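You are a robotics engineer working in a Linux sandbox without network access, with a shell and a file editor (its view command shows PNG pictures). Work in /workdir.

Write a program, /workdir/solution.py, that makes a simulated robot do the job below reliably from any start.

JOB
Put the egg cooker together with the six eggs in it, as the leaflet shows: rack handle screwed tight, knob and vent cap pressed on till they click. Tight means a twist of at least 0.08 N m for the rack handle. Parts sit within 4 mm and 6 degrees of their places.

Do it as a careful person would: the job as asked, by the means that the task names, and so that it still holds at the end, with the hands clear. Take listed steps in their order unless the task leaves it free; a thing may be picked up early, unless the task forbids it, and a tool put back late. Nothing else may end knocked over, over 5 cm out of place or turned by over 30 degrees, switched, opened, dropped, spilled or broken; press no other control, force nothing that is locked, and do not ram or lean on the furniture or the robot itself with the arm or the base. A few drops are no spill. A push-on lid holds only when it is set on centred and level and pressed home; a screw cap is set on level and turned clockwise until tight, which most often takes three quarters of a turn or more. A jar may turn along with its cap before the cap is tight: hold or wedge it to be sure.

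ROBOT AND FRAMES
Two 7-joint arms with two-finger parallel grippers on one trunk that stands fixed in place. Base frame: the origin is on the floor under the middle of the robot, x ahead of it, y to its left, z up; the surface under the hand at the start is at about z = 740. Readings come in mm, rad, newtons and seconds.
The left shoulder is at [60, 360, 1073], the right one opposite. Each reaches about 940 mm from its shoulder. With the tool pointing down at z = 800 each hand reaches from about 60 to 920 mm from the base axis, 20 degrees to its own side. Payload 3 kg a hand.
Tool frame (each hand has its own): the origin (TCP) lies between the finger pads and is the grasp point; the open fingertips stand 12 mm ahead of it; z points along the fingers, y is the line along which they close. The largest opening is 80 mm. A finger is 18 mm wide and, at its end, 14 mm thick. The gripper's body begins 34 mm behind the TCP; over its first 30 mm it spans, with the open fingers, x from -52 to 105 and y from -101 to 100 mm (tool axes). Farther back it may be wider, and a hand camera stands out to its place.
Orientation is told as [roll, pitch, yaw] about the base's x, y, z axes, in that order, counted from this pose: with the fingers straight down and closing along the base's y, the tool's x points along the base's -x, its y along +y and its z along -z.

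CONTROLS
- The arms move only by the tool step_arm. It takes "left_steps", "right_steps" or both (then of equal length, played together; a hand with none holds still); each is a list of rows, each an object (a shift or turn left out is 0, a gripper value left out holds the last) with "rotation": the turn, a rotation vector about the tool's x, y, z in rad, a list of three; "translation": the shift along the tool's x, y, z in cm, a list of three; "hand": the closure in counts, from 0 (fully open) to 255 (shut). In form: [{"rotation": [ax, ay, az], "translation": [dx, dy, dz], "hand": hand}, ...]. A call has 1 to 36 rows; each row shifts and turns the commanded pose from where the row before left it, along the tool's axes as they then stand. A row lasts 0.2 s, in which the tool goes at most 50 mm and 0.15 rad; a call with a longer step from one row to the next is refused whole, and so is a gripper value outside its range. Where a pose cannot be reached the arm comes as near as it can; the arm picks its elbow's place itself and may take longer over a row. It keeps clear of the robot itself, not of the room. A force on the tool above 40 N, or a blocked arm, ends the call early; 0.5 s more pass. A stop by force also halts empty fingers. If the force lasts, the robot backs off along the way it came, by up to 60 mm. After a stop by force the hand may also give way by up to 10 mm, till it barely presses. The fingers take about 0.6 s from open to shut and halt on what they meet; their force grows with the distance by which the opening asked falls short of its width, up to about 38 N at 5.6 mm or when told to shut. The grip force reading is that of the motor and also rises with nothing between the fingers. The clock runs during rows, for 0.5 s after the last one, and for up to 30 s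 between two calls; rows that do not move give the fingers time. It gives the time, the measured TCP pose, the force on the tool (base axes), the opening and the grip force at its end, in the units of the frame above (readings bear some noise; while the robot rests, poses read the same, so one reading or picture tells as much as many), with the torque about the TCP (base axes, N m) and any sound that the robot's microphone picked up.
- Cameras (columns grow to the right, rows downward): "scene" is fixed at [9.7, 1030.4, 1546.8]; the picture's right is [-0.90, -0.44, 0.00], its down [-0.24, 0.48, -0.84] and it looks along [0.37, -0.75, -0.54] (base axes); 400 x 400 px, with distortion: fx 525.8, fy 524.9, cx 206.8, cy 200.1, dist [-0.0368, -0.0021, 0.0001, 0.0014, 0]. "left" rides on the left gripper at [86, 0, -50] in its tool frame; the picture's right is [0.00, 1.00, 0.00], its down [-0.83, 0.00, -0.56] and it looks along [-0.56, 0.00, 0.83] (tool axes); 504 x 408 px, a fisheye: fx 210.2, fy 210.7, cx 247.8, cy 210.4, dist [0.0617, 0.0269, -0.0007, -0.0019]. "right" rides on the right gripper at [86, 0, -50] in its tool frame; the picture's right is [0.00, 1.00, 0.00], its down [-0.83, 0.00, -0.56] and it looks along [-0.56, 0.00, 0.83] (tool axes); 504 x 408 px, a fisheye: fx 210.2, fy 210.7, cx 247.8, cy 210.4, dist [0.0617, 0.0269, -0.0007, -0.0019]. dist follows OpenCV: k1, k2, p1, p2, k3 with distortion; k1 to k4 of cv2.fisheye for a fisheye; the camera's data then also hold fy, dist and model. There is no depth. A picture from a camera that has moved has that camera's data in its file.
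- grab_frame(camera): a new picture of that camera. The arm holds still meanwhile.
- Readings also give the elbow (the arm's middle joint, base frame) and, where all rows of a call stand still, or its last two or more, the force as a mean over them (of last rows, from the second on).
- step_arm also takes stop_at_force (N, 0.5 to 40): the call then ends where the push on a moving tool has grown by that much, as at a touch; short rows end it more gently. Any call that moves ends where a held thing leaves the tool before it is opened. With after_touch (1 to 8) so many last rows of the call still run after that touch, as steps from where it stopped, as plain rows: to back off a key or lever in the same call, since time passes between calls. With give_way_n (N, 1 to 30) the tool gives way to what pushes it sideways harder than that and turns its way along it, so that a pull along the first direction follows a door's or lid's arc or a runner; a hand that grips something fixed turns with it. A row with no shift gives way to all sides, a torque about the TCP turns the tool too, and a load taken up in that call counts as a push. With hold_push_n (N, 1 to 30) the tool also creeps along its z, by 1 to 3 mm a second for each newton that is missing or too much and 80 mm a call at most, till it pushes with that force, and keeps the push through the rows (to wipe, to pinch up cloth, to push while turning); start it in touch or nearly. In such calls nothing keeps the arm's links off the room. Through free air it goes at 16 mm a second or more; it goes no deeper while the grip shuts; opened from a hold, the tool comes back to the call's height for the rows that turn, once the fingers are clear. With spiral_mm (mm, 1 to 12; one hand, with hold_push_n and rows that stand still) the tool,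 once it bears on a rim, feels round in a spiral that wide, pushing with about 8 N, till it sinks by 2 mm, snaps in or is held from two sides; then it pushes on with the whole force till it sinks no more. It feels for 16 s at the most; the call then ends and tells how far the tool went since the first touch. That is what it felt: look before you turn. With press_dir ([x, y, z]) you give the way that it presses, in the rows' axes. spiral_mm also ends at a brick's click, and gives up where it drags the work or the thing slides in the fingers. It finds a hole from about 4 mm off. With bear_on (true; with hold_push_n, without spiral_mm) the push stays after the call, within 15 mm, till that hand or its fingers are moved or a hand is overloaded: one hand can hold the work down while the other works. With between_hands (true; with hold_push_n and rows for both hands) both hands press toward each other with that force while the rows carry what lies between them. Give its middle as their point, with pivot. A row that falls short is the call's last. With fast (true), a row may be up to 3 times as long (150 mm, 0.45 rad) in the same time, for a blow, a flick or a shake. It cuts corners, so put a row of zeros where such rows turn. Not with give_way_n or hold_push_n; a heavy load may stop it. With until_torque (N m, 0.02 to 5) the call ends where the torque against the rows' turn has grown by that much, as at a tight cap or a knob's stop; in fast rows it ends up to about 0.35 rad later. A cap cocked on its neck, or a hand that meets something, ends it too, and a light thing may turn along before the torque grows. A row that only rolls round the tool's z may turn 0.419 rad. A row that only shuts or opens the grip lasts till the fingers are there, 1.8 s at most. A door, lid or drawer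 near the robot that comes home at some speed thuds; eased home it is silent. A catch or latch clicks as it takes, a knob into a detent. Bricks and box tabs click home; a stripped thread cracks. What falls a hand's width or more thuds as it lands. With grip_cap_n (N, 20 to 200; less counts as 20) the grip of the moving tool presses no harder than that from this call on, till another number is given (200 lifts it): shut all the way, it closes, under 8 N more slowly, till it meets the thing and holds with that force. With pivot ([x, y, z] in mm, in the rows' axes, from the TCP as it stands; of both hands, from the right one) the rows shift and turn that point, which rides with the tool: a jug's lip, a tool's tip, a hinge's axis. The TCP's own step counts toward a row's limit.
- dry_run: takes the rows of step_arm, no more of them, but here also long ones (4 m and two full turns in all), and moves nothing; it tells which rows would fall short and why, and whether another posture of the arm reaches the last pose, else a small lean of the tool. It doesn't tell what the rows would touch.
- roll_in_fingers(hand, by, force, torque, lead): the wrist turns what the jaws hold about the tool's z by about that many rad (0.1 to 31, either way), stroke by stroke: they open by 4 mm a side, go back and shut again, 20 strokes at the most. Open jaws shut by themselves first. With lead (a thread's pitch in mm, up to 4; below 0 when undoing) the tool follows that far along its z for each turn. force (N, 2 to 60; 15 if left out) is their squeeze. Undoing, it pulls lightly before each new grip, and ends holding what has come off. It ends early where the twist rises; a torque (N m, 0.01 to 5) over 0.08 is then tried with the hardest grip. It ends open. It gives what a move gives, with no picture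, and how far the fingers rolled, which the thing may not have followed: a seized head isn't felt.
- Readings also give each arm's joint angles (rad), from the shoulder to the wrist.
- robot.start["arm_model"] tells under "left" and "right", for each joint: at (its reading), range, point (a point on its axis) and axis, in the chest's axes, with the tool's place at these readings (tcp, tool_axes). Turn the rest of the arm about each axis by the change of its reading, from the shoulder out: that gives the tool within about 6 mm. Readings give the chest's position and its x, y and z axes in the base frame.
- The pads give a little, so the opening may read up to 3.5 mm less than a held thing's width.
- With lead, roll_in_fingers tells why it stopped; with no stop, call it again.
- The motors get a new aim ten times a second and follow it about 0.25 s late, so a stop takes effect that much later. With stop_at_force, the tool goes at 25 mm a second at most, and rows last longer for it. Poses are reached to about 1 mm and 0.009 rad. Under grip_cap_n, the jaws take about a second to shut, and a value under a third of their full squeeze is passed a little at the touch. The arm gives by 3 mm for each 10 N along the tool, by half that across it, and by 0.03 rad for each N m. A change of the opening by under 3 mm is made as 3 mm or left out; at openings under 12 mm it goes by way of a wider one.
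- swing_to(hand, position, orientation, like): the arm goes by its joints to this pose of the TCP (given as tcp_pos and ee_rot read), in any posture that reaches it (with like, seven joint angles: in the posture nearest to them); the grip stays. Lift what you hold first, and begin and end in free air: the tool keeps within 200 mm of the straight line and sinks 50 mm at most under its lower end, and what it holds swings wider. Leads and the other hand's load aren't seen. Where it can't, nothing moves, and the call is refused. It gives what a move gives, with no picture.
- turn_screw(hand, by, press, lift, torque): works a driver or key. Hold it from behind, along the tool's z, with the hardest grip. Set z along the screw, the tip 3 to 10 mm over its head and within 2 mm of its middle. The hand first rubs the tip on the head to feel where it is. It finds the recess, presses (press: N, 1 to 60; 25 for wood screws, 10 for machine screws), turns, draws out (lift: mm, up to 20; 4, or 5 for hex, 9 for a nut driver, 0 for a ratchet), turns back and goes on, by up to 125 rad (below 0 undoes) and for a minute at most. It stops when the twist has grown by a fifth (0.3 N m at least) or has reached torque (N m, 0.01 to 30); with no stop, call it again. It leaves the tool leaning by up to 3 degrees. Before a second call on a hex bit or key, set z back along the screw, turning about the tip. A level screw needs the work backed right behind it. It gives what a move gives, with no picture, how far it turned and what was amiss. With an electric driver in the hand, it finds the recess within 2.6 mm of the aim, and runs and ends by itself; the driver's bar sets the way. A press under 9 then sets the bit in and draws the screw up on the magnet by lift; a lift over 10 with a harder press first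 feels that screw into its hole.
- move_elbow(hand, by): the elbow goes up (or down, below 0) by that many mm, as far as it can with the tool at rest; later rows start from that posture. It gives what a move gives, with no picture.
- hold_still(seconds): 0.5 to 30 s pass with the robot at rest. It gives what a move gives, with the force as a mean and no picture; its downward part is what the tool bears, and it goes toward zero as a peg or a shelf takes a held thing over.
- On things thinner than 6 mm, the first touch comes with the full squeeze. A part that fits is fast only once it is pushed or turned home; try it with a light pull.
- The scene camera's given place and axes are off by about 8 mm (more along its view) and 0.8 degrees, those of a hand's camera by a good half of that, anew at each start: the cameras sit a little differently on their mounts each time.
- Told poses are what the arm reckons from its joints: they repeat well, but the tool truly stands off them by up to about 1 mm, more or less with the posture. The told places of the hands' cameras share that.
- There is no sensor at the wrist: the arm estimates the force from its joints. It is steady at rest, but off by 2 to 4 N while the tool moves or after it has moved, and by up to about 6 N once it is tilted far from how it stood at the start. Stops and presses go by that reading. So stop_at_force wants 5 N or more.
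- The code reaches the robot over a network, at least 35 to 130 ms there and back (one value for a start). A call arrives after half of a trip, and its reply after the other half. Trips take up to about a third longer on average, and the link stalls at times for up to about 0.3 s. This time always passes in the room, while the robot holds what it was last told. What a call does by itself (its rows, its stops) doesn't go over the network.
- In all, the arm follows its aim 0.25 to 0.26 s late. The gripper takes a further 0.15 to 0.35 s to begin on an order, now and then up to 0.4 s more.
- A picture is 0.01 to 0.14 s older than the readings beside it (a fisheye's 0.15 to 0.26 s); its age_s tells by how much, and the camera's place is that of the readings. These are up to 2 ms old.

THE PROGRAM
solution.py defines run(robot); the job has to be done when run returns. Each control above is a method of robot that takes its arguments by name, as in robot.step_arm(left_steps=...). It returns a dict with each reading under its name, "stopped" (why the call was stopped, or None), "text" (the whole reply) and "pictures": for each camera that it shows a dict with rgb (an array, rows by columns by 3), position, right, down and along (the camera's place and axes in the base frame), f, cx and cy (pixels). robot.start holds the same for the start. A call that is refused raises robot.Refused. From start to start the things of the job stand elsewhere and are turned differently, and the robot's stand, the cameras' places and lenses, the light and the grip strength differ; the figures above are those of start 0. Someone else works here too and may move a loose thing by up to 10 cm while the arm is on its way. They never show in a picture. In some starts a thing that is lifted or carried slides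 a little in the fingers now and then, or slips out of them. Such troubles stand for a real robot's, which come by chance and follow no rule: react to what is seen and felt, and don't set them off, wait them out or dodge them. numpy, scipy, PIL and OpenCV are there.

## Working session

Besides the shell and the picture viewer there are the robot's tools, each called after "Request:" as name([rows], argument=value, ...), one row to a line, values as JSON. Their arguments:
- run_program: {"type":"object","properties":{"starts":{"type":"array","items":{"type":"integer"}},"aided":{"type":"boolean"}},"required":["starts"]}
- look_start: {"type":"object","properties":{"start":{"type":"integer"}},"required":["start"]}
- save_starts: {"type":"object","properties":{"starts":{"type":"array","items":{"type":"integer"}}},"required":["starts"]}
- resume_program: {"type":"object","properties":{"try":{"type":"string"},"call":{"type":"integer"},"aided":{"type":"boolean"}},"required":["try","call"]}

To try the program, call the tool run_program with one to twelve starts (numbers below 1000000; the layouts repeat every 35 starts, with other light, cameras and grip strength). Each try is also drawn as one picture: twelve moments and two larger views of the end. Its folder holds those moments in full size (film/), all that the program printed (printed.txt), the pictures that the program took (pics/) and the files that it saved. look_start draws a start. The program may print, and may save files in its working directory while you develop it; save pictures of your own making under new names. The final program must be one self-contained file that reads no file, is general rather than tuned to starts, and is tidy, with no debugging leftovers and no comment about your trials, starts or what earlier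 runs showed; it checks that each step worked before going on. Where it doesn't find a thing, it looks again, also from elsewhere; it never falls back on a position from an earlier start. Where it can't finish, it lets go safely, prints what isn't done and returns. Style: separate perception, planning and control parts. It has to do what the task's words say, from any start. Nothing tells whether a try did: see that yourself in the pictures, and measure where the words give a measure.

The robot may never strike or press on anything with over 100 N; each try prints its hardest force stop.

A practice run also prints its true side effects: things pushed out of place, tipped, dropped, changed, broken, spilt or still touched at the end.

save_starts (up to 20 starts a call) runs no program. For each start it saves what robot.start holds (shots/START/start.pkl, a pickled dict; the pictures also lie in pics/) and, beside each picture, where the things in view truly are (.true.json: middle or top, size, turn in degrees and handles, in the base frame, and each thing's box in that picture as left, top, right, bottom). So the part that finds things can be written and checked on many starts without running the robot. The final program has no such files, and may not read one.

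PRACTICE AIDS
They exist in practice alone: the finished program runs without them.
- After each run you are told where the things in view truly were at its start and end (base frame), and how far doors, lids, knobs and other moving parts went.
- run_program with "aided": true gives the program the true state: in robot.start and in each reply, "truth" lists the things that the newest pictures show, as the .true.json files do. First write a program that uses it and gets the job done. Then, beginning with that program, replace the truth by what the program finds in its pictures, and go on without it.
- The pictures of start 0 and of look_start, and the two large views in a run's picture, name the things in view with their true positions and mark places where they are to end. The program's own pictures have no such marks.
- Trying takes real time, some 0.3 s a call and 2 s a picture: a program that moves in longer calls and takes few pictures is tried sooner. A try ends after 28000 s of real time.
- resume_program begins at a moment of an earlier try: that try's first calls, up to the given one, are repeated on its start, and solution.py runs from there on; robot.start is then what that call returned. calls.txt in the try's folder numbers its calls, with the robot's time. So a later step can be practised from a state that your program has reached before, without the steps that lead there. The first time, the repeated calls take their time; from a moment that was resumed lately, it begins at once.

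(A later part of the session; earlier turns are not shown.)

Request:
run_program(starts=[26,27,61,62,96,97,131,132,33,68,24,28])

```text
start 26: the program ran to its end; ended at 869 s after 385 calls; force stops 0; side effects: none; picture: runs/034_start26/film.png
truly, at the start (base frame, mm): egg cooker base middle [584.0, -100.0, 768.0], turned -94.0 degrees; egg rack middle [557.0, 140.0, 765.0], turned -87.0 degrees; fresh egg middle [518.0, -319.0, 772.0], turned -90.0 degrees; fresh egg middle [590.0, -319.0, 772.0], turned -90.0 degrees; fresh egg middle [518.0, -381.0, 772.0], turned -90.0 degrees; fresh egg middle [590.0, -381.0, 772.0], turned -90.0 degrees; fresh egg middle [518.0, -443.0, 772.0], turned -90.0 degrees; fresh egg middle [617.0, -526.0, 761.0], turned -175.0 degrees; upper tier middle [724.0, 141.0, 799.0], turned -93.0 degrees; poaching cup middle [798.0, -15.0, 756.0], turned -85.0 degrees; poaching cup middle [750.0, -126.0, 756.0], turned -93.0 degrees; poaching cup middle [787.0, -203.0, 756.0], turned -90.0 degrees; poaching cup middle [884.0, -186.0, 756.0], turned 41.0 degrees; cooker lid middle [806.0, -383.0, 778.0], turned -64.0 degrees; water beaker middle [552.0, -252.0, 773.0], turned -86.0 degrees; rack handle middle [499.0, -245.0, 752.0], turned 142.0 degrees
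truly, at the end (base frame, mm): egg cooker base middle [584.0, -101.0, 768.0], turned -94.0 degrees; egg rack middle [617.0, -103.0, 805.0], turned -92.0 degrees; fresh egg middle [649.0, -164.0, 813.0], turned -57.0 degrees; fresh egg middle [582.0, -101.0, 813.0], turned 51.0 degrees; fresh egg middle [654.0, -44.0, 813.0], turned 12.0 degrees; fresh egg middle [579.0, -161.0, 813.0], turned -118.0 degrees; fresh egg middle [584.0, -41.0, 813.0], turned -124.0 degrees; upper tier middle [617.0, -104.0, 847.0], turned -94.0 degrees; poaching cup middle [588.0, -51.0, 878.0], turned 73.0 degrees; poaching cup middle [581.0, -152.0, 878.0], turned -66.0 degrees; poaching cup middle [653.0, -57.0, 878.0], turned -92.0 degrees; poaching cup middle [648.0, -156.0, 878.0], turned 42.0 degrees; cooker lid middle [617.0, -104.0, 914.0], turned -94.0 degrees; water beaker middle [501.0, -135.0, 787.0], turned -89.0 degrees; steam vent cap middle [617.0, -104.0, 954.0], turned -39.0 degrees; timer knob middle [509.0, -57.0, 779.0], turned 98.0 degrees

start 27: the program ran to its end; ended at 999 s after 454 calls; force stops 0; side effects: none; picture: runs/034_start27/film.png
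truly, at the start (base frame, mm): egg cooker base middle [547.0, -60.0, 768.0], turned -90.0 degrees; egg rack middle [496.0, 209.0, 765.0], turned -84.0 degrees; fresh egg middle [423.0, -216.0, 768.0], turned -92.0 degrees; fresh egg middle [540.0, -270.0, 772.0], turned -90.0 degrees; fresh egg middle [468.0, -332.0, 772.0], turned -90.0 degrees; fresh egg middle [540.0, -332.0, 772.0], turned -90.0 degrees; fresh egg middle [424.0, -463.0, 762.0], turned -15.0 degrees; fresh egg middle [540.0, -394.0, 772.0], turned -90.0 degrees; upper tier middle [711.0, 219.0, 799.0], turned -3.0 degrees; poaching cup middle [709.0, 47.0, 756.0], turned -72.0 degrees; poaching cup middle [703.0, -64.0, 756.0], turned -87.0 degrees; poaching cup middle [713.0, -153.0, 756.0], turned -88.0 degrees; poaching cup middle [799.0, -95.0, 756.0], turned 83.0 degrees; cooker lid middle [680.0, -320.0, 778.0], turned -84.0 degrees; water beaker middle [518.0, -201.0, 773.0], turned 17.0 degrees; rack handle middle [411.0, -48.0, 752.0], turned 64.0 degrees
truly, at the end (base frame, mm): egg cooker base middle [547.0, -60.0, 768.0], turned -90.0 degrees; egg rack middle [580.0, -61.0, 805.0], turned -89.0 degrees; fresh egg middle [544.0, -2.0, 813.0], turned 109.0 degrees; fresh egg middle [544.0, -62.0, 813.0], turned 28.0 degrees; fresh egg middle [545.0, -122.0, 813.0], turned -43.0 degrees; fresh egg middle [615.0, -121.0, 813.0], turned -18.0 degrees; fresh egg middle [614.0, -61.0, 813.0], turned -76.0 degrees; upper tier middle [580.0, -59.0, 847.0], turned -90.0 degrees; poaching cup middle [550.0, -110.0, 878.0], turned -95.0 degrees; poaching cup middle [549.0, -10.0, 878.0], turned -108.0 degrees; poaching cup middle [612.0, -10.0, 878.0], turned -166.0 degrees; poaching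 cup middle [613.0, -109.0, 878.0], turned 78.0 degrees; cooker lid middle [582.0, -59.0, 914.0], turned -90.0 degrees; water beaker middle [465.0, -100.0, 787.0], turned -11.0 degrees; steam vent cap middle [582.0, -59.0, 954.0], turned -74.0 degrees; timer knob middle [469.0, -22.0, 779.0], turned -43.0 degrees

start 61: the program ran to its end; ended at 855 s after 365 calls; force stops 0; side effects: none; picture: runs/034_start61/film.png
truly, at the start (base frame, mm): egg cooker base middle [584.0, -101.0, 768.0], turned -94.0 degrees; egg rack middle [557.0, 140.0, 765.0], turned -87.0 degrees; fresh egg middle [518.0, -320.0, 772.0], turned -90.0 degrees; fresh egg middle [590.0, -320.0, 772.0], turned -90.0 degrees; fresh egg middle [518.0, -382.0, 772.0], turned -90.0 degrees; fresh egg middle [590.0, -382.0, 772.0], turned -90.0 degrees; fresh egg middle [518.0, -444.0, 772.0], turned -90.0 degrees; fresh egg middle [617.0, -526.0, 761.0], turned -175.0 degrees; upper tier middle [724.0, 141.0, 799.0], turned -93.0 degrees; poaching cup middle [798.0, -15.0, 756.0], turned -85.0 degrees; poaching cup middle [750.0, -126.0, 756.0], turned -93.0 degrees; poaching cup middle [787.0, -204.0, 756.0], turned -90.0 degrees; poaching cup middle [884.0, -186.0, 756.0], turned 41.0 degrees; cooker lid middle [806.0, -383.0, 778.0], turned -64.0 degrees; water beaker middle [552.0, -252.0, 773.0], turned -86.0 degrees; rack handle middle [499.0, -245.0, 752.0], turned 142.0 degrees
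truly, at the end (base frame, mm): egg cooker base middle [584.0, -101.0, 768.0], turned -94.0 degrees; egg rack middle [615.0, -103.0, 805.0], turned -93.0 degrees; fresh egg middle [647.0, -165.0, 813.0], turned -58.0 degrees; fresh egg middle [580.0, -101.0, 813.0], turned -91.0 degrees; fresh egg middle [654.0, -45.0, 813.0], turned 6.0 degrees; fresh egg middle [577.0, -161.0, 813.0], turned -120.0 degrees; fresh egg middle [584.0, -41.0, 813.0], turned -108.0 degrees; upper tier middle [617.0, -103.0, 847.0], turned -94.0 degrees; poaching cup middle [653.0, -55.0, 878.0], turned -99.0 degrees; poaching cup middle [582.0, -150.0, 878.0], turned -61.0 degrees; poaching cup middle [647.0, -154.0, 878.0], turned -88.0 degrees; poaching cup middle [590.0, -51.0, 878.0], turned 150.0 degrees; cooker lid middle [617.0, -102.0, 914.0], turned -94.0 degrees; water beaker middle [500.0, -136.0, 787.0], turned -110.0 degrees; steam vent cap middle [617.0, -102.0, 954.0], turned -40.0 degrees; timer knob middle [508.0, -58.0, 779.0], turned 98.0 degrees

start 62: the program ran to its end; ended at 841 s after 375 calls; force stops 0; side effects: none; picture: runs/034_start62/film.png
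truly, at the start (base frame, mm): egg cooker base middle [547.0, -60.0, 768.0], turned -90.0 degrees; egg rack middle [496.0, 209.0, 765.0], turned -84.0 degrees; fresh egg middle [423.0, -216.0, 768.0], turned -92.0 degrees; fresh egg middle [540.0, -270.0, 772.0], turned -90.0 degrees; fresh egg middle [468.0, -332.0, 772.0], turned -90.0 degrees; fresh egg middle [540.0, -332.0, 772.0], turned -90.0 degrees; fresh egg middle [424.0, -463.0, 762.0], turned -15.0 degrees; fresh egg middle [540.0, -394.0, 772.0], turned -90.0 degrees; upper tier middle [711.0, 219.0, 799.0], turned -3.0 degrees; poaching cup middle [709.0, 47.0, 756.0], turned -72.0 degrees; poaching cup middle [703.0, -64.0, 756.0], turned -87.0 degrees; poaching cup middle [713.0, -153.0, 756.0], turned -88.0 degrees; poaching cup middle [799.0, -95.0, 756.0], turned 83.0 degrees; cooker lid middle [680.0, -320.0, 778.0], turned -84.0 degrees; water beaker middle [518.0, -201.0, 773.0], turned 17.0 degrees; rack handle middle [411.0, -48.0, 752.0], turned 64.0 degrees
truly, at the end (base frame, mm): egg cooker base middle [547.0, -60.0, 768.0], turned -90.0 degrees; egg rack middle [580.0, -61.0, 805.0], turned -90.0 degrees; fresh egg middle [615.0, -121.0, 813.0], turned -49.0 degrees; fresh egg middle [545.0, -61.0, 812.0], turned 61.0 degrees; fresh egg middle [545.0, -121.0, 813.0], turned -124.0 degrees; fresh egg middle [544.0, -1.0, 813.0], turned 37.0 degrees; fresh egg middle [614.0, -1.0, 813.0], turned 15.0 degrees; upper tier middle [581.0, -61.0, 847.0], turned -90.0 degrees; poaching cup middle [615.0, -111.0, 878.0], turned -75.0 degrees; poaching cup middle [549.0, -10.0, 878.0], turned -114.0 degrees; poaching cup middle [548.0, -110.0, 878.0], turned -43.0 degrees; poaching cup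 middle [613.0, -10.0, 878.0], turned 79.0 degrees; cooker lid middle [582.0, -60.0, 914.0], turned -90.0 degrees; water beaker middle [466.0, -100.0, 787.0], turned -21.0 degrees; steam vent cap middle [582.0, -60.0, 954.0], turned -79.0 degrees; timer knob middle [469.0, -22.0, 779.0], turned -44.0 degrees

start 96: the program ran to its end; ended at 787 s after 349 calls; force stops 0; side effects: none; picture: runs/034_start96/film.png
truly, at the start (base frame, mm): egg cooker base middle [584.0, -100.0, 768.0], turned -94.0 degrees; egg rack middle [557.0, 140.0, 765.0], turned -87.0 degrees; fresh egg middle [518.0, -319.0, 772.0], turned -90.0 degrees; fresh egg middle [590.0, -319.0, 772.0], turned -90.0 degrees; fresh egg middle [518.0, -381.0, 772.0], turned -90.0 degrees; fresh egg middle [590.0, -381.0, 772.0], turned -90.0 degrees; fresh egg middle [518.0, -443.0, 772.0], turned -90.0 degrees; fresh egg middle [617.0, -526.0, 761.0], turned -175.0 degrees; upper tier middle [724.0, 141.0, 799.0], turned -93.0 degrees; poaching cup middle [798.0, -15.0, 756.0], turned -85.0 degrees; poaching cup middle [750.0, -126.0, 756.0], turned -93.0 degrees; poaching cup middle [787.0, -203.0, 756.0], turned -90.0 degrees; poaching cup middle [884.0, -186.0, 756.0], turned 41.0 degrees; cooker lid middle [806.0, -383.0, 778.0], turned -64.0 degrees; water beaker middle [552.0, -252.0, 773.0], turned -86.0 degrees; rack handle middle [499.0, -245.0, 752.0], turned 142.0 degrees
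truly, at the end (base frame, mm): egg cooker base middle [583.0, -102.0, 768.0], turned -93.0 degrees; egg rack middle [615.0, -104.0, 805.0], turned -93.0 degrees; fresh egg middle [647.0, -166.0, 813.0], turned -51.0 degrees; fresh egg middle [580.0, -102.0, 812.0], turned 56.0 degrees; fresh egg middle [653.0, -46.0, 813.0], turned 0.0 degrees; fresh egg middle [577.0, -162.0, 813.0], turned -119.0 degrees; fresh egg middle [583.0, -42.0, 813.0], turned -96.0 degrees; upper tier middle [615.0, -104.0, 847.0], turned -93.0 degrees; poaching cup middle [651.0, -57.0, 878.0], turned -36.0 degrees; poaching cup middle [580.0, -154.0, 878.0], turned -40.0 degrees; poaching cup middle [586.0, -53.0, 878.0], turned -90.0 degrees; poaching cup middle [645.0, -157.0, 878.0], turned -31.0 degrees; cooker lid middle [615.0, -104.0, 914.0], turned -93.0 degrees; water beaker middle [500.0, -138.0, 787.0], turned -89.0 degrees; steam vent cap middle [615.0, -104.0, 954.0], turned -38.0 degrees; timer knob middle [506.0, -60.0, 779.0], turned 100.0 degrees

start 97: the program ran to its end; ended at 935 s after 415 calls; force stops 0; side effects: none; picture: runs/034_start97/film.png
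truly, at the start (base frame, mm): egg cooker base middle [547.0, -60.0, 768.0], turned -90.0 degrees; egg rack middle [496.0, 209.0, 765.0], turned -84.0 degrees; fresh egg middle [423.0, -216.0, 768.0], turned -92.0 degrees; fresh egg middle [540.0, -270.0, 772.0], turned -90.0 degrees; fresh egg middle [468.0, -332.0, 772.0], turned -90.0 degrees; fresh egg middle [540.0, -332.0, 772.0], turned -90.0 degrees; fresh egg middle [424.0, -463.0, 762.0], turned -15.0 degrees; fresh egg middle [540.0, -394.0, 772.0], turned -90.0 degrees; upper tier middle [711.0, 219.0, 799.0], turned -3.0 degrees; poaching cup middle [709.0, 47.0, 756.0], turned -72.0 degrees; poaching cup middle [703.0, -64.0, 756.0], turned -87.0 degrees; poaching cup middle [713.0, -153.0, 756.0], turned -88.0 degrees; poaching cup middle [799.0, -95.0, 756.0], turned 83.0 degrees; cooker lid middle [680.0, -320.0, 778.0], turned -84.0 degrees; water beaker middle [518.0, -201.0, 773.0], turned 17.0 degrees; rack handle middle [411.0, -48.0, 752.0], turned 64.0 degrees
truly, at the end (base frame, mm): egg cooker base middle [547.0, -60.0, 768.0], turned -90.0 degrees; egg rack middle [580.0, -61.0, 805.0], turned -89.0 degrees; fresh egg middle [616.0, -120.0, 813.0], turned -46.0 degrees; fresh egg middle [546.0, -121.0, 813.0], turned -160.0 degrees; fresh egg middle [543.0, -1.0, 813.0], turned 38.0 degrees; fresh egg middle [545.0, -61.0, 813.0], turned 102.0 degrees; upper tier middle [581.0, -60.0, 847.0], turned -90.0 degrees; poaching cup middle [614.0, -110.0, 878.0], turned 7.0 degrees; poaching cup middle [549.0, -11.0, 878.0], turned -107.0 degrees; poaching cup middle [548.0, -112.0, 878.0], turned -47.0 degrees; poaching cup middle [613.0, -10.0, 878.0], turned 81.0 degrees; cooker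 lid middle [580.0, -61.0, 914.0], turned -89.0 degrees; water beaker middle [465.0, -101.0, 787.0], turned -21.0 degrees; steam vent cap middle [580.0, -61.0, 954.0], turned -73.0 degrees; timer knob middle [468.0, -22.0, 779.0], turned -45.0 degrees; dye box middle [492.0, -505.0, 748.0], turned -2.0 degrees

start 131: the program ran to its end; ended at 752 s after 341 calls; force stops 0; side effects: none; picture: runs/034_start131/film.png
truly, at the start (base frame, mm): egg cooker base middle [584.0, -101.0, 768.0], turned -94.0 degrees; egg rack middle [557.0, 140.0, 765.0], turned -87.0 degrees; fresh egg middle [518.0, -320.0, 772.0], turned -90.0 degrees; fresh egg middle [590.0, -320.0, 772.0], turned -90.0 degrees; fresh egg middle [518.0, -382.0, 772.0], turned -90.0 degrees; fresh egg middle [590.0, -382.0, 772.0], turned -90.0 degrees; fresh egg middle [518.0, -444.0, 772.0], turned -90.0 degrees; fresh egg middle [617.0, -526.0, 761.0], turned -175.0 degrees; upper tier middle [724.0, 141.0, 799.0], turned -93.0 degrees; poaching cup middle [798.0, -15.0, 756.0], turned -85.0 degrees; poaching cup middle [750.0, -126.0, 756.0], turned -93.0 degrees; poaching cup middle [787.0, -204.0, 756.0], turned -90.0 degrees; poaching cup middle [884.0, -186.0, 756.0], turned 41.0 degrees; cooker lid middle [806.0, -383.0, 778.0], turned -64.0 degrees; water beaker middle [552.0, -252.0, 773.0], turned -86.0 degrees; rack handle middle [499.0, -245.0, 752.0], turned 142.0 degrees
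truly, at the end (base frame, mm): egg cooker base middle [584.0, -101.0, 768.0], turned -94.0 degrees; egg rack middle [617.0, -103.0, 805.0], turned -92.0 degrees; fresh egg middle [654.0, -45.0, 812.0], turned -2.0 degrees; fresh egg middle [582.0, -102.0, 813.0], turned 115.0 degrees; fresh egg middle [649.0, -165.0, 813.0], turned 34.0 degrees; fresh egg middle [579.0, -162.0, 813.0], turned -151.0 degrees; fresh egg middle [584.0, -42.0, 812.0], turned -93.0 degrees; upper tier middle [617.0, -103.0, 847.0], turned -94.0 degrees; poaching cup middle [651.0, -57.0, 878.0], turned -35.0 degrees; poaching cup middle [580.0, -150.0, 878.0], turned -55.0 degrees; poaching cup middle [644.0, -156.0, 878.0], turned -90.0 degrees; poaching cup middle [588.0, -52.0, 878.0], turned 138.0 degrees; cooker lid middle [617.0, -102.0, 914.0], turned -93.0 degrees; water beaker middle [500.0, -135.0, 787.0], turned -88.0 degrees; steam vent cap middle [617.0, -102.0, 954.0], turned -39.0 degrees; timer knob middle [508.0, -58.0, 779.0], turned 100.0 degrees

start 132: the program ran to its end; ended at 864 s after 390 calls; force stops 0; side effects: none; picture: runs/034_start132/film.png
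truly, at the start (base frame, mm): egg cooker base middle [547.0, -59.0, 768.0], turned -90.0 degrees; egg rack middle [496.0, 209.0, 765.0], turned -84.0 degrees; fresh egg middle [423.0, -216.0, 768.0], turned -92.0 degrees; fresh egg middle [540.0, -269.0, 772.0], turned -90.0 degrees; fresh egg middle [468.0, -331.0, 772.0], turned -90.0 degrees; fresh egg middle [540.0, -331.0, 772.0], turned -90.0 degrees; fresh egg middle [424.0, -463.0, 762.0], turned -15.0 degrees; fresh egg middle [540.0, -393.0, 772.0], turned -90.0 degrees; upper tier middle [711.0, 219.0, 799.0], turned -3.0 degrees; poaching cup middle [709.0, 47.0, 756.0], turned -71.0 degrees; poaching cup middle [703.0, -64.0, 756.0], turned -87.0 degrees; poaching cup middle [713.0, -153.0, 756.0], turned -88.0 degrees; poaching cup middle [799.0, -95.0, 756.0], turned 83.0 degrees; cooker lid middle [681.0, -320.0, 778.0], turned -84.0 degrees; water beaker middle [518.0, -201.0, 773.0], turned 17.0 degrees; rack handle middle [411.0, -48.0, 752.0], turned 64.0 degrees
truly, at the end (base frame, mm): egg cooker base middle [547.0, -60.0, 768.0], turned -90.0 degrees; egg rack middle [580.0, -60.0, 805.0], turned -90.0 degrees; fresh egg middle [615.0, -120.0, 813.0], turned -47.0 degrees; fresh egg middle [545.0, -121.0, 813.0], turned -164.0 degrees; fresh egg middle [544.0, -1.0, 813.0], turned 40.0 degrees; fresh egg middle [545.0, -61.0, 813.0], turned 99.0 degrees; upper tier middle [581.0, -61.0, 847.0], turned -90.0 degrees; poaching cup middle [547.0, -111.0, 878.0], turned -82.0 degrees; poaching cup middle [550.0, -12.0, 878.0], turned -120.0 degrees; poaching cup middle [614.0, -11.0, 878.0], turned -98.0 degrees; poaching cup middle [614.0, -110.0, 878.0], turned 75.0 degrees; cooker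 lid middle [582.0, -61.0, 914.0], turned -90.0 degrees; water beaker middle [466.0, -100.0, 787.0], turned -11.0 degrees; steam vent cap middle [582.0, -61.0, 954.0], turned -73.0 degrees; timer knob middle [469.0, -22.0, 779.0], turned -47.0 degrees; dye box middle [492.0, -505.0, 748.0], turned -2.0 degrees

start 33: the program ran to its end; ended at 834 s after 372 calls; force stops 0; side effects: none; picture: runs/034_start33/film.png
truly, at the start (base frame, mm): egg cooker base middle [454.0, -54.0, 768.0], turned -90.0 degrees; egg rack middle [395.0, 161.0, 765.0], turned 94.0 degrees; fresh egg middle [408.0, -211.0, 768.0], turned 163.0 degrees; fresh egg middle [478.0, -288.0, 772.0], turned -90.0 degrees; fresh egg middle [406.0, -350.0, 772.0], turned -90.0 degrees; fresh egg middle [318.0, -423.0, 768.0], turned 88.0 degrees; fresh egg middle [406.0, -412.0, 772.0], turned -90.0 degrees; fresh egg middle [478.0, -412.0, 772.0], turned -90.0 degrees; upper tier middle [594.0, 185.0, 799.0], turned -89.0 degrees; poaching cup middle [640.0, 23.0, 756.0], turned -95.0 degrees; poaching cup middle [722.0, 193.0, 756.0], turned -15.0 degrees; poaching cup middle [621.0, -150.0, 756.0], turned -88.0 degrees; poaching cup middle [750.0, -72.0, 756.0], turned -73.0 degrees; cooker lid middle [638.0, -317.0, 778.0], turned -69.0 degrees; water beaker middle [475.0, -203.0, 773.0], turned -77.0 degrees; rack handle middle [335.0, -303.0, 752.0], turned -23.0 degrees
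truly, at the end (base frame, mm): egg cooker base middle [454.0, -54.0, 768.0], turned -90.0 degrees; egg rack middle [485.0, -55.0, 805.0], turned 91.0 degrees; fresh egg middle [521.0, -115.0, 813.0], turned -23.0 degrees; fresh egg middle [450.0, -56.0, 813.0], turned -102.0 degrees; fresh egg middle [451.0, -116.0, 812.0], turned -149.0 degrees; upper tier middle [487.0, -53.0, 847.0], turned -90.0 degrees; poaching cup middle [520.0, -5.0, 878.0], turned -90.0 degrees; poaching cup middle [520.0, -103.0, 878.0], turned -12.0 degrees; poaching cup middle [455.0, -3.0, 878.0], turned -88.0 degrees; poaching cup middle [455.0, -104.0, 878.0], turned -74.0 degrees; cooker lid middle [487.0, -53.0, 914.0], turned -90.0 degrees; water beaker middle [372.0, -94.0, 787.0], turned -48.0 degrees; steam vent cap middle [487.0, -53.0, 954.0], turned -38.0 degrees; timer knob middle [375.0, -16.0, 779.0], turned 165.0 degrees; dye box middle [392.0, -505.0, 748.0], turned -2.0 degrees; yolk ball middle [539.0, 516.0, 755.0], turned -90.0 degrees

start 68: the program ran to its end; ended at 780 s after 340 calls; force stops 0; side effects: none; picture: runs/034_start68/film.png
truly, at the start (base frame, mm): egg cooker base middle [454.0, -54.0, 768.0], turned -90.0 degrees; egg rack middle [395.0, 161.0, 765.0], turned 94.0 degrees; fresh egg middle [408.0, -211.0, 768.0], turned 163.0 degrees; fresh egg middle [478.0, -288.0, 772.0], turned -90.0 degrees; fresh egg middle [406.0, -350.0, 772.0], turned -90.0 degrees; fresh egg middle [318.0, -423.0, 768.0], turned 88.0 degrees; fresh egg middle [406.0, -412.0, 772.0], turned -90.0 degrees; fresh egg middle [478.0, -412.0, 772.0], turned -90.0 degrees; upper tier middle [594.0, 185.0, 799.0], turned -89.0 degrees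; poaching cup middle [640.0, 23.0, 756.0], turned -95.0 degrees; poaching cup middle [722.0, 193.0, 756.0], turned -15.0 degrees; poaching cup middle [621.0, -150.0, 756.0], turned -88.0 degrees; poaching cup middle [750.0, -72.0, 756.0], turned -73.0 degrees; cooker lid middle [638.0, -317.0, 778.0], turned -69.0 degrees; water beaker middle [475.0, -203.0, 773.0], turned -77.0 degrees; rack handle middle [335.0, -304.0, 752.0], turned -23.0 degrees
truly, at the end (base frame, mm): egg cooker base middle [454.0, -54.0, 768.0], turned -90.0 degrees; egg rack middle [486.0, -56.0, 805.0], turned 90.0 degrees; fresh egg middle [521.0, -56.0, 813.0], turned -157.0 degrees; fresh egg middle [521.0, -116.0, 813.0], turned -23.0 degrees; fresh egg middle [521.0, 4.0, 813.0], turned -25.0 degrees; fresh egg middle [451.0, -56.0, 813.0], turned -102.0 degrees; fresh egg middle [451.0, 4.0, 813.0], turned -9.0 degrees; fresh egg middle [451.0, -116.0, 813.0], turned -154.0 degrees; upper tier middle [487.0, -55.0, 847.0], turned -90.0 degrees; poaching cup middle [520.0, -5.0, 878.0], turned -96.0 degrees; poaching cup middle [520.0, -105.0, 878.0], turned -17.0 degrees; poaching cup middle [455.0, -4.0, 878.0], turned -64.0 degrees; poaching cup middle [455.0, -105.0, 878.0], turned -75.0 degrees; cooker lid middle [486.0, -56.0, 914.0], turned -90.0 degrees; water beaker middle [371.0, -95.0, 787.0], turned -58.0 degrees; steam vent cap middle [486.0, -56.0, 954.0], turned -38.0 degrees

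start 24: the program ran to its end; ended at 739 s after 343 calls; force stops 0; side effects: none; picture: runs/034_start24/film.png
truly, at the start (base frame, mm): egg cooker base middle [555.0, 103.0, 768.0], turned -86.0 degrees; egg rack middle [477.0, 428.0, 765.0], turned -101.0 degrees; fresh egg middle [477.0, -134.0, 772.0], turned -83.0 degrees; fresh egg middle [548.0, -126.0, 772.0], turned -83.0 degrees; fresh egg middle [484.0, -196.0, 772.0], turned -83.0 degrees; fresh egg middle [556.0, -187.0, 772.0], turned -83.0 degrees; fresh egg middle [492.0, -257.0, 772.0], turned -83.0 degrees; fresh egg middle [563.0, -249.0, 772.0], turned -83.0 degrees; upper tier middle [710.0, 341.0, 799.0], turned 12.0 degrees; poaching cup middle [731.0, 181.0, 756.0], turned -91.0 degrees; poaching cup middle [730.0, 98.0, 756.0], turned -78.0 degrees; poaching cup middle [736.0, 12.0, 756.0], turned -84.0 degrees; poaching cup middle [825.0, 33.0, 756.0], turned 12.0 degrees; cooker lid middle [747.0, -181.0, 778.0], turned -72.0 degrees; water beaker middle [536.0, -47.0, 773.0], turned 101.0 degrees; rack handle middle [551.0, 275.0, 752.0], turned 83.0 degrees
truly, at the end (base frame, mm): egg cooker base middle [555.0, 103.0, 768.0], turned -86.0 degrees; egg rack middle [587.0, 104.0, 805.0], turned -86.0 degrees; fresh egg middle [548.0, 162.0, 813.0], turned -134.0 degrees; fresh egg middle [552.0, 102.0, 813.0], turned -178.0 degrees; fresh egg middle [622.0, 107.0, 812.0], turned -56.0 degrees; fresh egg middle [557.0, 42.0, 812.0], turned -115.0 degrees; fresh egg middle [627.0, 47.0, 813.0], turned -80.0 degrees; fresh egg middle [618.0, 167.0, 813.0], turned -101.0 degrees; upper tier middle [587.0, 105.0, 847.0], turned 94.0 degrees; poaching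 cup middle [550.0, 152.0, 878.0], turned -70.0 degrees; poaching cup middle [622.0, 58.0, 878.0], turned -79.0 degrees; poaching cup middle [615.0, 157.0, 878.0], turned -42.0 degrees; poaching cup middle [557.0, 53.0, 878.0], turned 21.0 degrees; cooker lid middle [587.0, 106.0, 914.0], turned -86.0 degrees; water beaker middle [477.0, 56.0, 787.0], turned 135.0 degrees; steam vent cap middle [587.0, 106.0, 954.0], turned -164.0 degrees

start 28: the program ran to its end; ended at 847 s after 364 calls; force stops 0; side effects: none; picture: runs/034_start28/film.png
truly, at the start (base frame, mm): egg cooker base middle [572.0, 3.0, 768.0], turned -89.0 degrees; egg rack middle [577.0, 240.0, 765.0], turned -77.0 degrees; fresh egg middle [515.0, -229.0, 772.0], turned -94.0 degrees; fresh egg middle [726.0, -180.0, 768.0], turned 144.0 degrees; fresh egg middle [511.0, -291.0, 772.0], turned -94.0 degrees; fresh egg middle [583.0, -296.0, 772.0], turned -94.0 degrees; fresh egg middle [507.0, -353.0, 772.0], turned -94.0 degrees; fresh egg middle [639.0, -375.0, 768.0], turned -7.0 degrees; upper tier middle [793.0, 251.0, 799.0], turned -104.0 degrees; poaching cup middle [731.0, 87.0, 756.0], turned -92.0 degrees; poaching cup middle [755.0, -15.0, 756.0], turned -105.0 degrees; poaching cup middle [766.0, -103.0, 756.0], turned -90.0 degrees; poaching cup middle [855.0, -87.0, 756.0], turned 17.0 degrees; cooker lid middle [788.0, -320.0, 778.0], turned 175.0 degrees; water beaker middle [566.0, -148.0, 773.0], turned -122.0 degrees; rack handle middle [494.0, -145.0, 762.0], turned -69.0 degrees
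truly, at the end (base frame, mm): egg cooker base middle [572.0, 3.0, 768.0], turned -89.0 degrees; egg rack middle [605.0, 5.0, 805.0], turned -89.0 degrees; fresh egg middle [570.0, 4.0, 813.0], turned 135.0 degrees; fresh egg middle [568.0, 64.0, 813.0], turned -31.0 degrees; fresh egg middle [571.0, -56.0, 813.0], turned -165.0 degrees; fresh egg middle [641.0, -54.0, 813.0], turned -54.0 degrees; fresh egg middle [640.0, 6.0, 813.0], turned -39.0 degrees; upper tier middle [604.0, 4.0, 847.0], turned -88.0 degrees; poaching cup middle [637.0, -46.0, 878.0], turned 43.0 degrees; poaching cup middle [572.0, -47.0, 878.0], turned -91.0 degrees; poaching cup middle [571.0, 52.0, 878.0], turned -103.0 degrees; poaching cup middle [634.0, 53.0, 878.0], turned 18.0 degrees; cooker lid middle [604.0, 3.0, 914.0], turned 92.0 degrees; water beaker middle [491.0, -40.0, 787.0], turned -80.0 degrees; steam vent cap middle [604.0, 3.0, 954.0], turned -120.0 degrees; timer knob middle [493.0, 39.0, 779.0], turned -158.0 degrees
```

```bash
cd /workdir; ls runs | tail -15; for f in runs/034_*/log.txt; do echo "== $f"; grep -E "TROUBLE|SHIFT|EXAMINED|SLIP" $f | cut -c1-200 | head -12; done
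```

```text
031_start34
032_start26
032_start27
034_start131
034_start132
034_start24
034_start26
034_start27
034_start28
034_start33
034_start61
034_start62
034_start68
034_start96
034_start97
== runs/034_start131/log.txt
> EXAMINED egg 0.68 [ 620. -522.  769.] [ 618.  -526.1  762. ] 85
> plan egg SHIFT right 22.0 [(6.0, array([ 618., -526.,  762.]), 3, -2), (18.0, array([ 670., -450.,  761.]), 4, -2)]
> EXAMINED egg 0.68 [ 670. -450.  760.] [ 669.8 -449.   761.2] 84
== runs/034_start132/log.txt
> EXAMINED egg 0.73 [ 424. -461.  766.] [ 424.  -462.2  762.9] 66
> EXAMINED egg 0.7 [ 425. -217.  768.] [ 423.4 -216.1  768.6] 0
> plan rack handle SHIFT right 18.4 [(9.0, array([404., -64., 762.]), 20, 20), (12.0, array([422., 120., 762.]), 20, 20)]
> TROUBLE the egg can't be set down as it lies in the fingers
> EXAMINED egg 0.72 [ 425. -463.  761.] [ 419.  -472.8  762.1] 98
== runs/034_start24/log.txt
> plan poaching cup SHIFT right 19.5 [(12.0, array([822.,  31., 772.]), 20, 26), (6.0, array([ 473., -436.,  772.]), 20, 26)]
> plan rack handle SHIFT left 19.6 [(9.0, array([549., 260., 763.]), 11, 43), (18.0, array([488., 317., 763.]), 11, 43)]
== runs/034_start26/log.txt
> EXAMINED egg 0.68 [ 620. -523.  768.] [ 617.1 -526.4  761.1] 85
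> plan poaching cup SHIFT right 21.2 [(12.0, array([ 882., -187.,  772.]), 20, 14), (9.0, array([ 668., -436.,  772.]), 20, 14)]
> plan egg SHIFT right 17.8 [(6.0, array([ 617., -527.,  764.]), 2, -19), (4.5, array([ 490., -255.,  764.]), 4, -79)]
> EXAMINED egg 0.71 [ 491. -256.  760.] [ 491.1 -255.2  761.3] 83
> plan egg SHIFT right 23.1 [(18.0, array([ 491., -255.,  764.]), 1, 100), (18.0, array([490., 105., 764.]), 4, 100)]
> EXAMINED egg 0.65 [491. 106. 761.] [490.3 105.  762.9] 84
== runs/034_start27/log.txt
> EXAMINED egg 0.76 [ 424. -461.  766.] [ 424.1 -463.1  762.5] 68
> EXAMINED egg 0.29 [ 424. -217.  768.] [ 434.6 -220.6  755.7] 77
> plan rack handle SHIFT right 18.4 [(9.0, array([403., -65., 762.]), 20, 20), (12.0, array([422., 120., 762.]), 20, 20)]
> EXAMINED rack handle 0.65 [430. 135. 752.] [443.3 130.2 753.5] 79
> TROUBLE the egg isn't where it was
> EXAMINED egg 0.64 [ 435. -160.  764.] [ 435.8 -159.8  760.6] 84
> plan egg SHIFT right 19.9 [(6.0, array([ 424., -463.,  766.]), 5, -62), (18.0, array([430., 135., 769.]), 5, -32)]
> EXAMINED egg 0.66 [431. 135. 760.] [428.3 129.9 763.1] 84
> TROUBLE the left arm fell short
> plan egg SHIFT left 20.5 [(18.0, array([ 435., -161.,  761.]), 26, -113), (18.0, array([430., 134., 761.]), 23, -113)]
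> EXAMINED egg 0.7 [431. 135. 760.] [430.4 134.9 762.7] 84
== runs/034_start28/log.txt
> EXAMINED egg 0.72 [ 725. -180.  769.] [ 726.1 -179.1  767.6] 0
> EXAMINED egg 0.73 [ 640. -374.  768.] [ 639.7 -374.1  767.8] 0
> plan upper tier SHIFT left 25.7 [(18.0, array([791., 250., 846.]), 0, -14), (18.0, array([775., 270., 846.]), 0, 76)]
== runs/034_start33/log.txt
> EXAMINED egg 0.55 [ 318. -422.  768.] [ 317.9 -423.7  767.1] 0
> EXAMINED egg 0.58 [ 408. -211.  768.] [ 406.9 -210.5  769.1] 0
> TROUBLE the lid isn't where it was
> EXAMINED lid 0.42 [ 658. -370.  779.] [ 658.7 -369.7  779.6] 0
== runs/034_start61/log.txt
> EXAMINED egg 0.66 [ 619. -523.  768.] [ 615.9 -526.6  762. ] 85
> TROUBLE the rack isn't where it was
> EXAMINED rack 0.68 [508. 162. 764.] [507.3 162.  764.2] 0
> plan egg SHIFT right 20.0 [(6.0, array([ 616., -527.,  765.]), 5, -18), (18.0, array([490., 105., 764.]), 7, 12)]
> EXAMINED egg 0.64 [490. 106. 761.] [488.8 107.5 759.5] 85
== runs/034_start62/log.txt
> EXAMINED egg 0.68 [ 423. -461.  767.] [ 423.6 -462.9  763.1] 67
> EXAMINED egg 0.69 [ 424. -217.  768.] [ 422.8 -216.7  768.7] 0
> plan rack handle SHIFT right 18.4 [(9.0, array([403., -64., 762.]), 20, 20), (12.0, array([422., 120., 762.]), 20, 20)]
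> EXAMINED rack handle 0.63 [430. 135. 752.] [444.1 130.1 753. ] 79
== runs/034_start68/log.txt
> EXAMINED egg 0.59 [ 318. -423.  768.] [ 317.8 -423.5  768.1] 0
> EXAMINED egg 0.76 [ 409. -212.  768.] [ 407.8 -211.4  768. ] 0
== runs/034_start96/log.txt
> EXAMINED egg 0.71 [ 620. -524.  768.] [ 617.4 -526.   761.3] 85
> plan egg SHIFT right 22.0 [(6.0, array([ 617., -526.,  761.]), 2, -2), (18.0, array([ 670., -450.,  761.]), 3, -2)]
> EXAMINED egg 0.71 [ 670. -449.  761.] [ 670.1 -449.4  760.6] 86
== runs/034_start97/log.txt
> EXAMINED egg 0.73 [ 423. -462.  768.] [ 423.5 -462.3  762.6] 67
> EXAMINED egg 0.68 [ 424. -217.  768.] [ 423.1 -216.3  767.9] 0
> plan rack handle SHIFT right 18.4 [(9.0, array([403., -64., 762.]), 20, 20), (12.0, array([422., 120., 762.]), 20, 20)]
> EXAMINED rack handle 0.74 [430. 135. 752.] [445.9 129.5 751.2] 79
> plan egg SHIFT right 18.6 [(6.0, array([ 424., -462.,  766.]), 6, -62), (18.0, array([ 430., -195.,  769.]), 6, 118)]
> EXAMINED egg 0.73 [ 429. -195.  761.] [ 432.5 -191.4  761.8] 84
> plan egg SHIFT right 26.2 [(12.0, array([ 432., -192.,  762.]), 6, 55), (12.0, array([ 444., -196.,  761.]), 8, 55)]
> EXAMINED egg 0.65 [ 446. -194.  761.] [ 444.5 -195.4  761.8] 84
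```

```bash
cd /workdir; python3 dev/final.py; wc -l solution.py; grep -n "#DEV\|open(\|truth" solution.py | head; cp solution.py /tmp/solution_035.py; cp -r src /tmp/src_035; head -60 solution.py
```

```text
unused shows_to 158 {'eye'}
once ['run']
never read set()
2575 lines 131689 bytes
2574 solution.py
"""Assembles the egg cooker as its leaflet shows.

Order of work: beaker and timer knob, rack, rack handle, six eggs, upper tier,
four poaching cups, lid, vent cap.  Lengths are in mm, angles in rad.

The file has five parts: geometry (poses and shapes), perception (finding parts
in the hand cameras' pictures), planning (reach and clearance), control (moving
one arm) and the job itself.
"""
import copy
import itertools
import math

import cv2
import numpy as np
from scipy import ndimage
from scipy.sparse import csgraph, csr_matrix
from scipy.spatial import cKDTree
from scipy.spatial.transform import Rotation


# =============================================================================
# Geometry
# =============================================================================

UP = np.array([0.0, 0.0, 1.0])
TABLE = 740.0


def unit(v):
    v = np.asarray(v, float)
    return v / (np.linalg.norm(v, axis=-1, keepdims=True) + 1e-12)


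def turn(vector):
    """Rotation matrix of a rotation vector."""
    return cv2.Rodrigues(np.asarray(vector, float))[0]


def turn_vector(matrix):
    return Rotation.from_matrix(matrix).as_rotvec()


def about_z(angle):
    return turn(UP * angle)


def swing_between(a, b):
    """The smallest rotation that takes direction a to direction b."""
    normal = np.cross(a, b)
    size = np.linalg.norm(normal)
    if size < 1e-9:
        normal = np.cross(a, [1.0, 0.0, 0.0] if abs(a[0]) < 0.9 else [0.0, 1.0, 0.0])
    return turn(unit(normal) * math.atan2(size, np.dot(a, b)))


def wrap(angle, period=2 * math.pi):
    return (angle + period / 2) % period - period / 2
```

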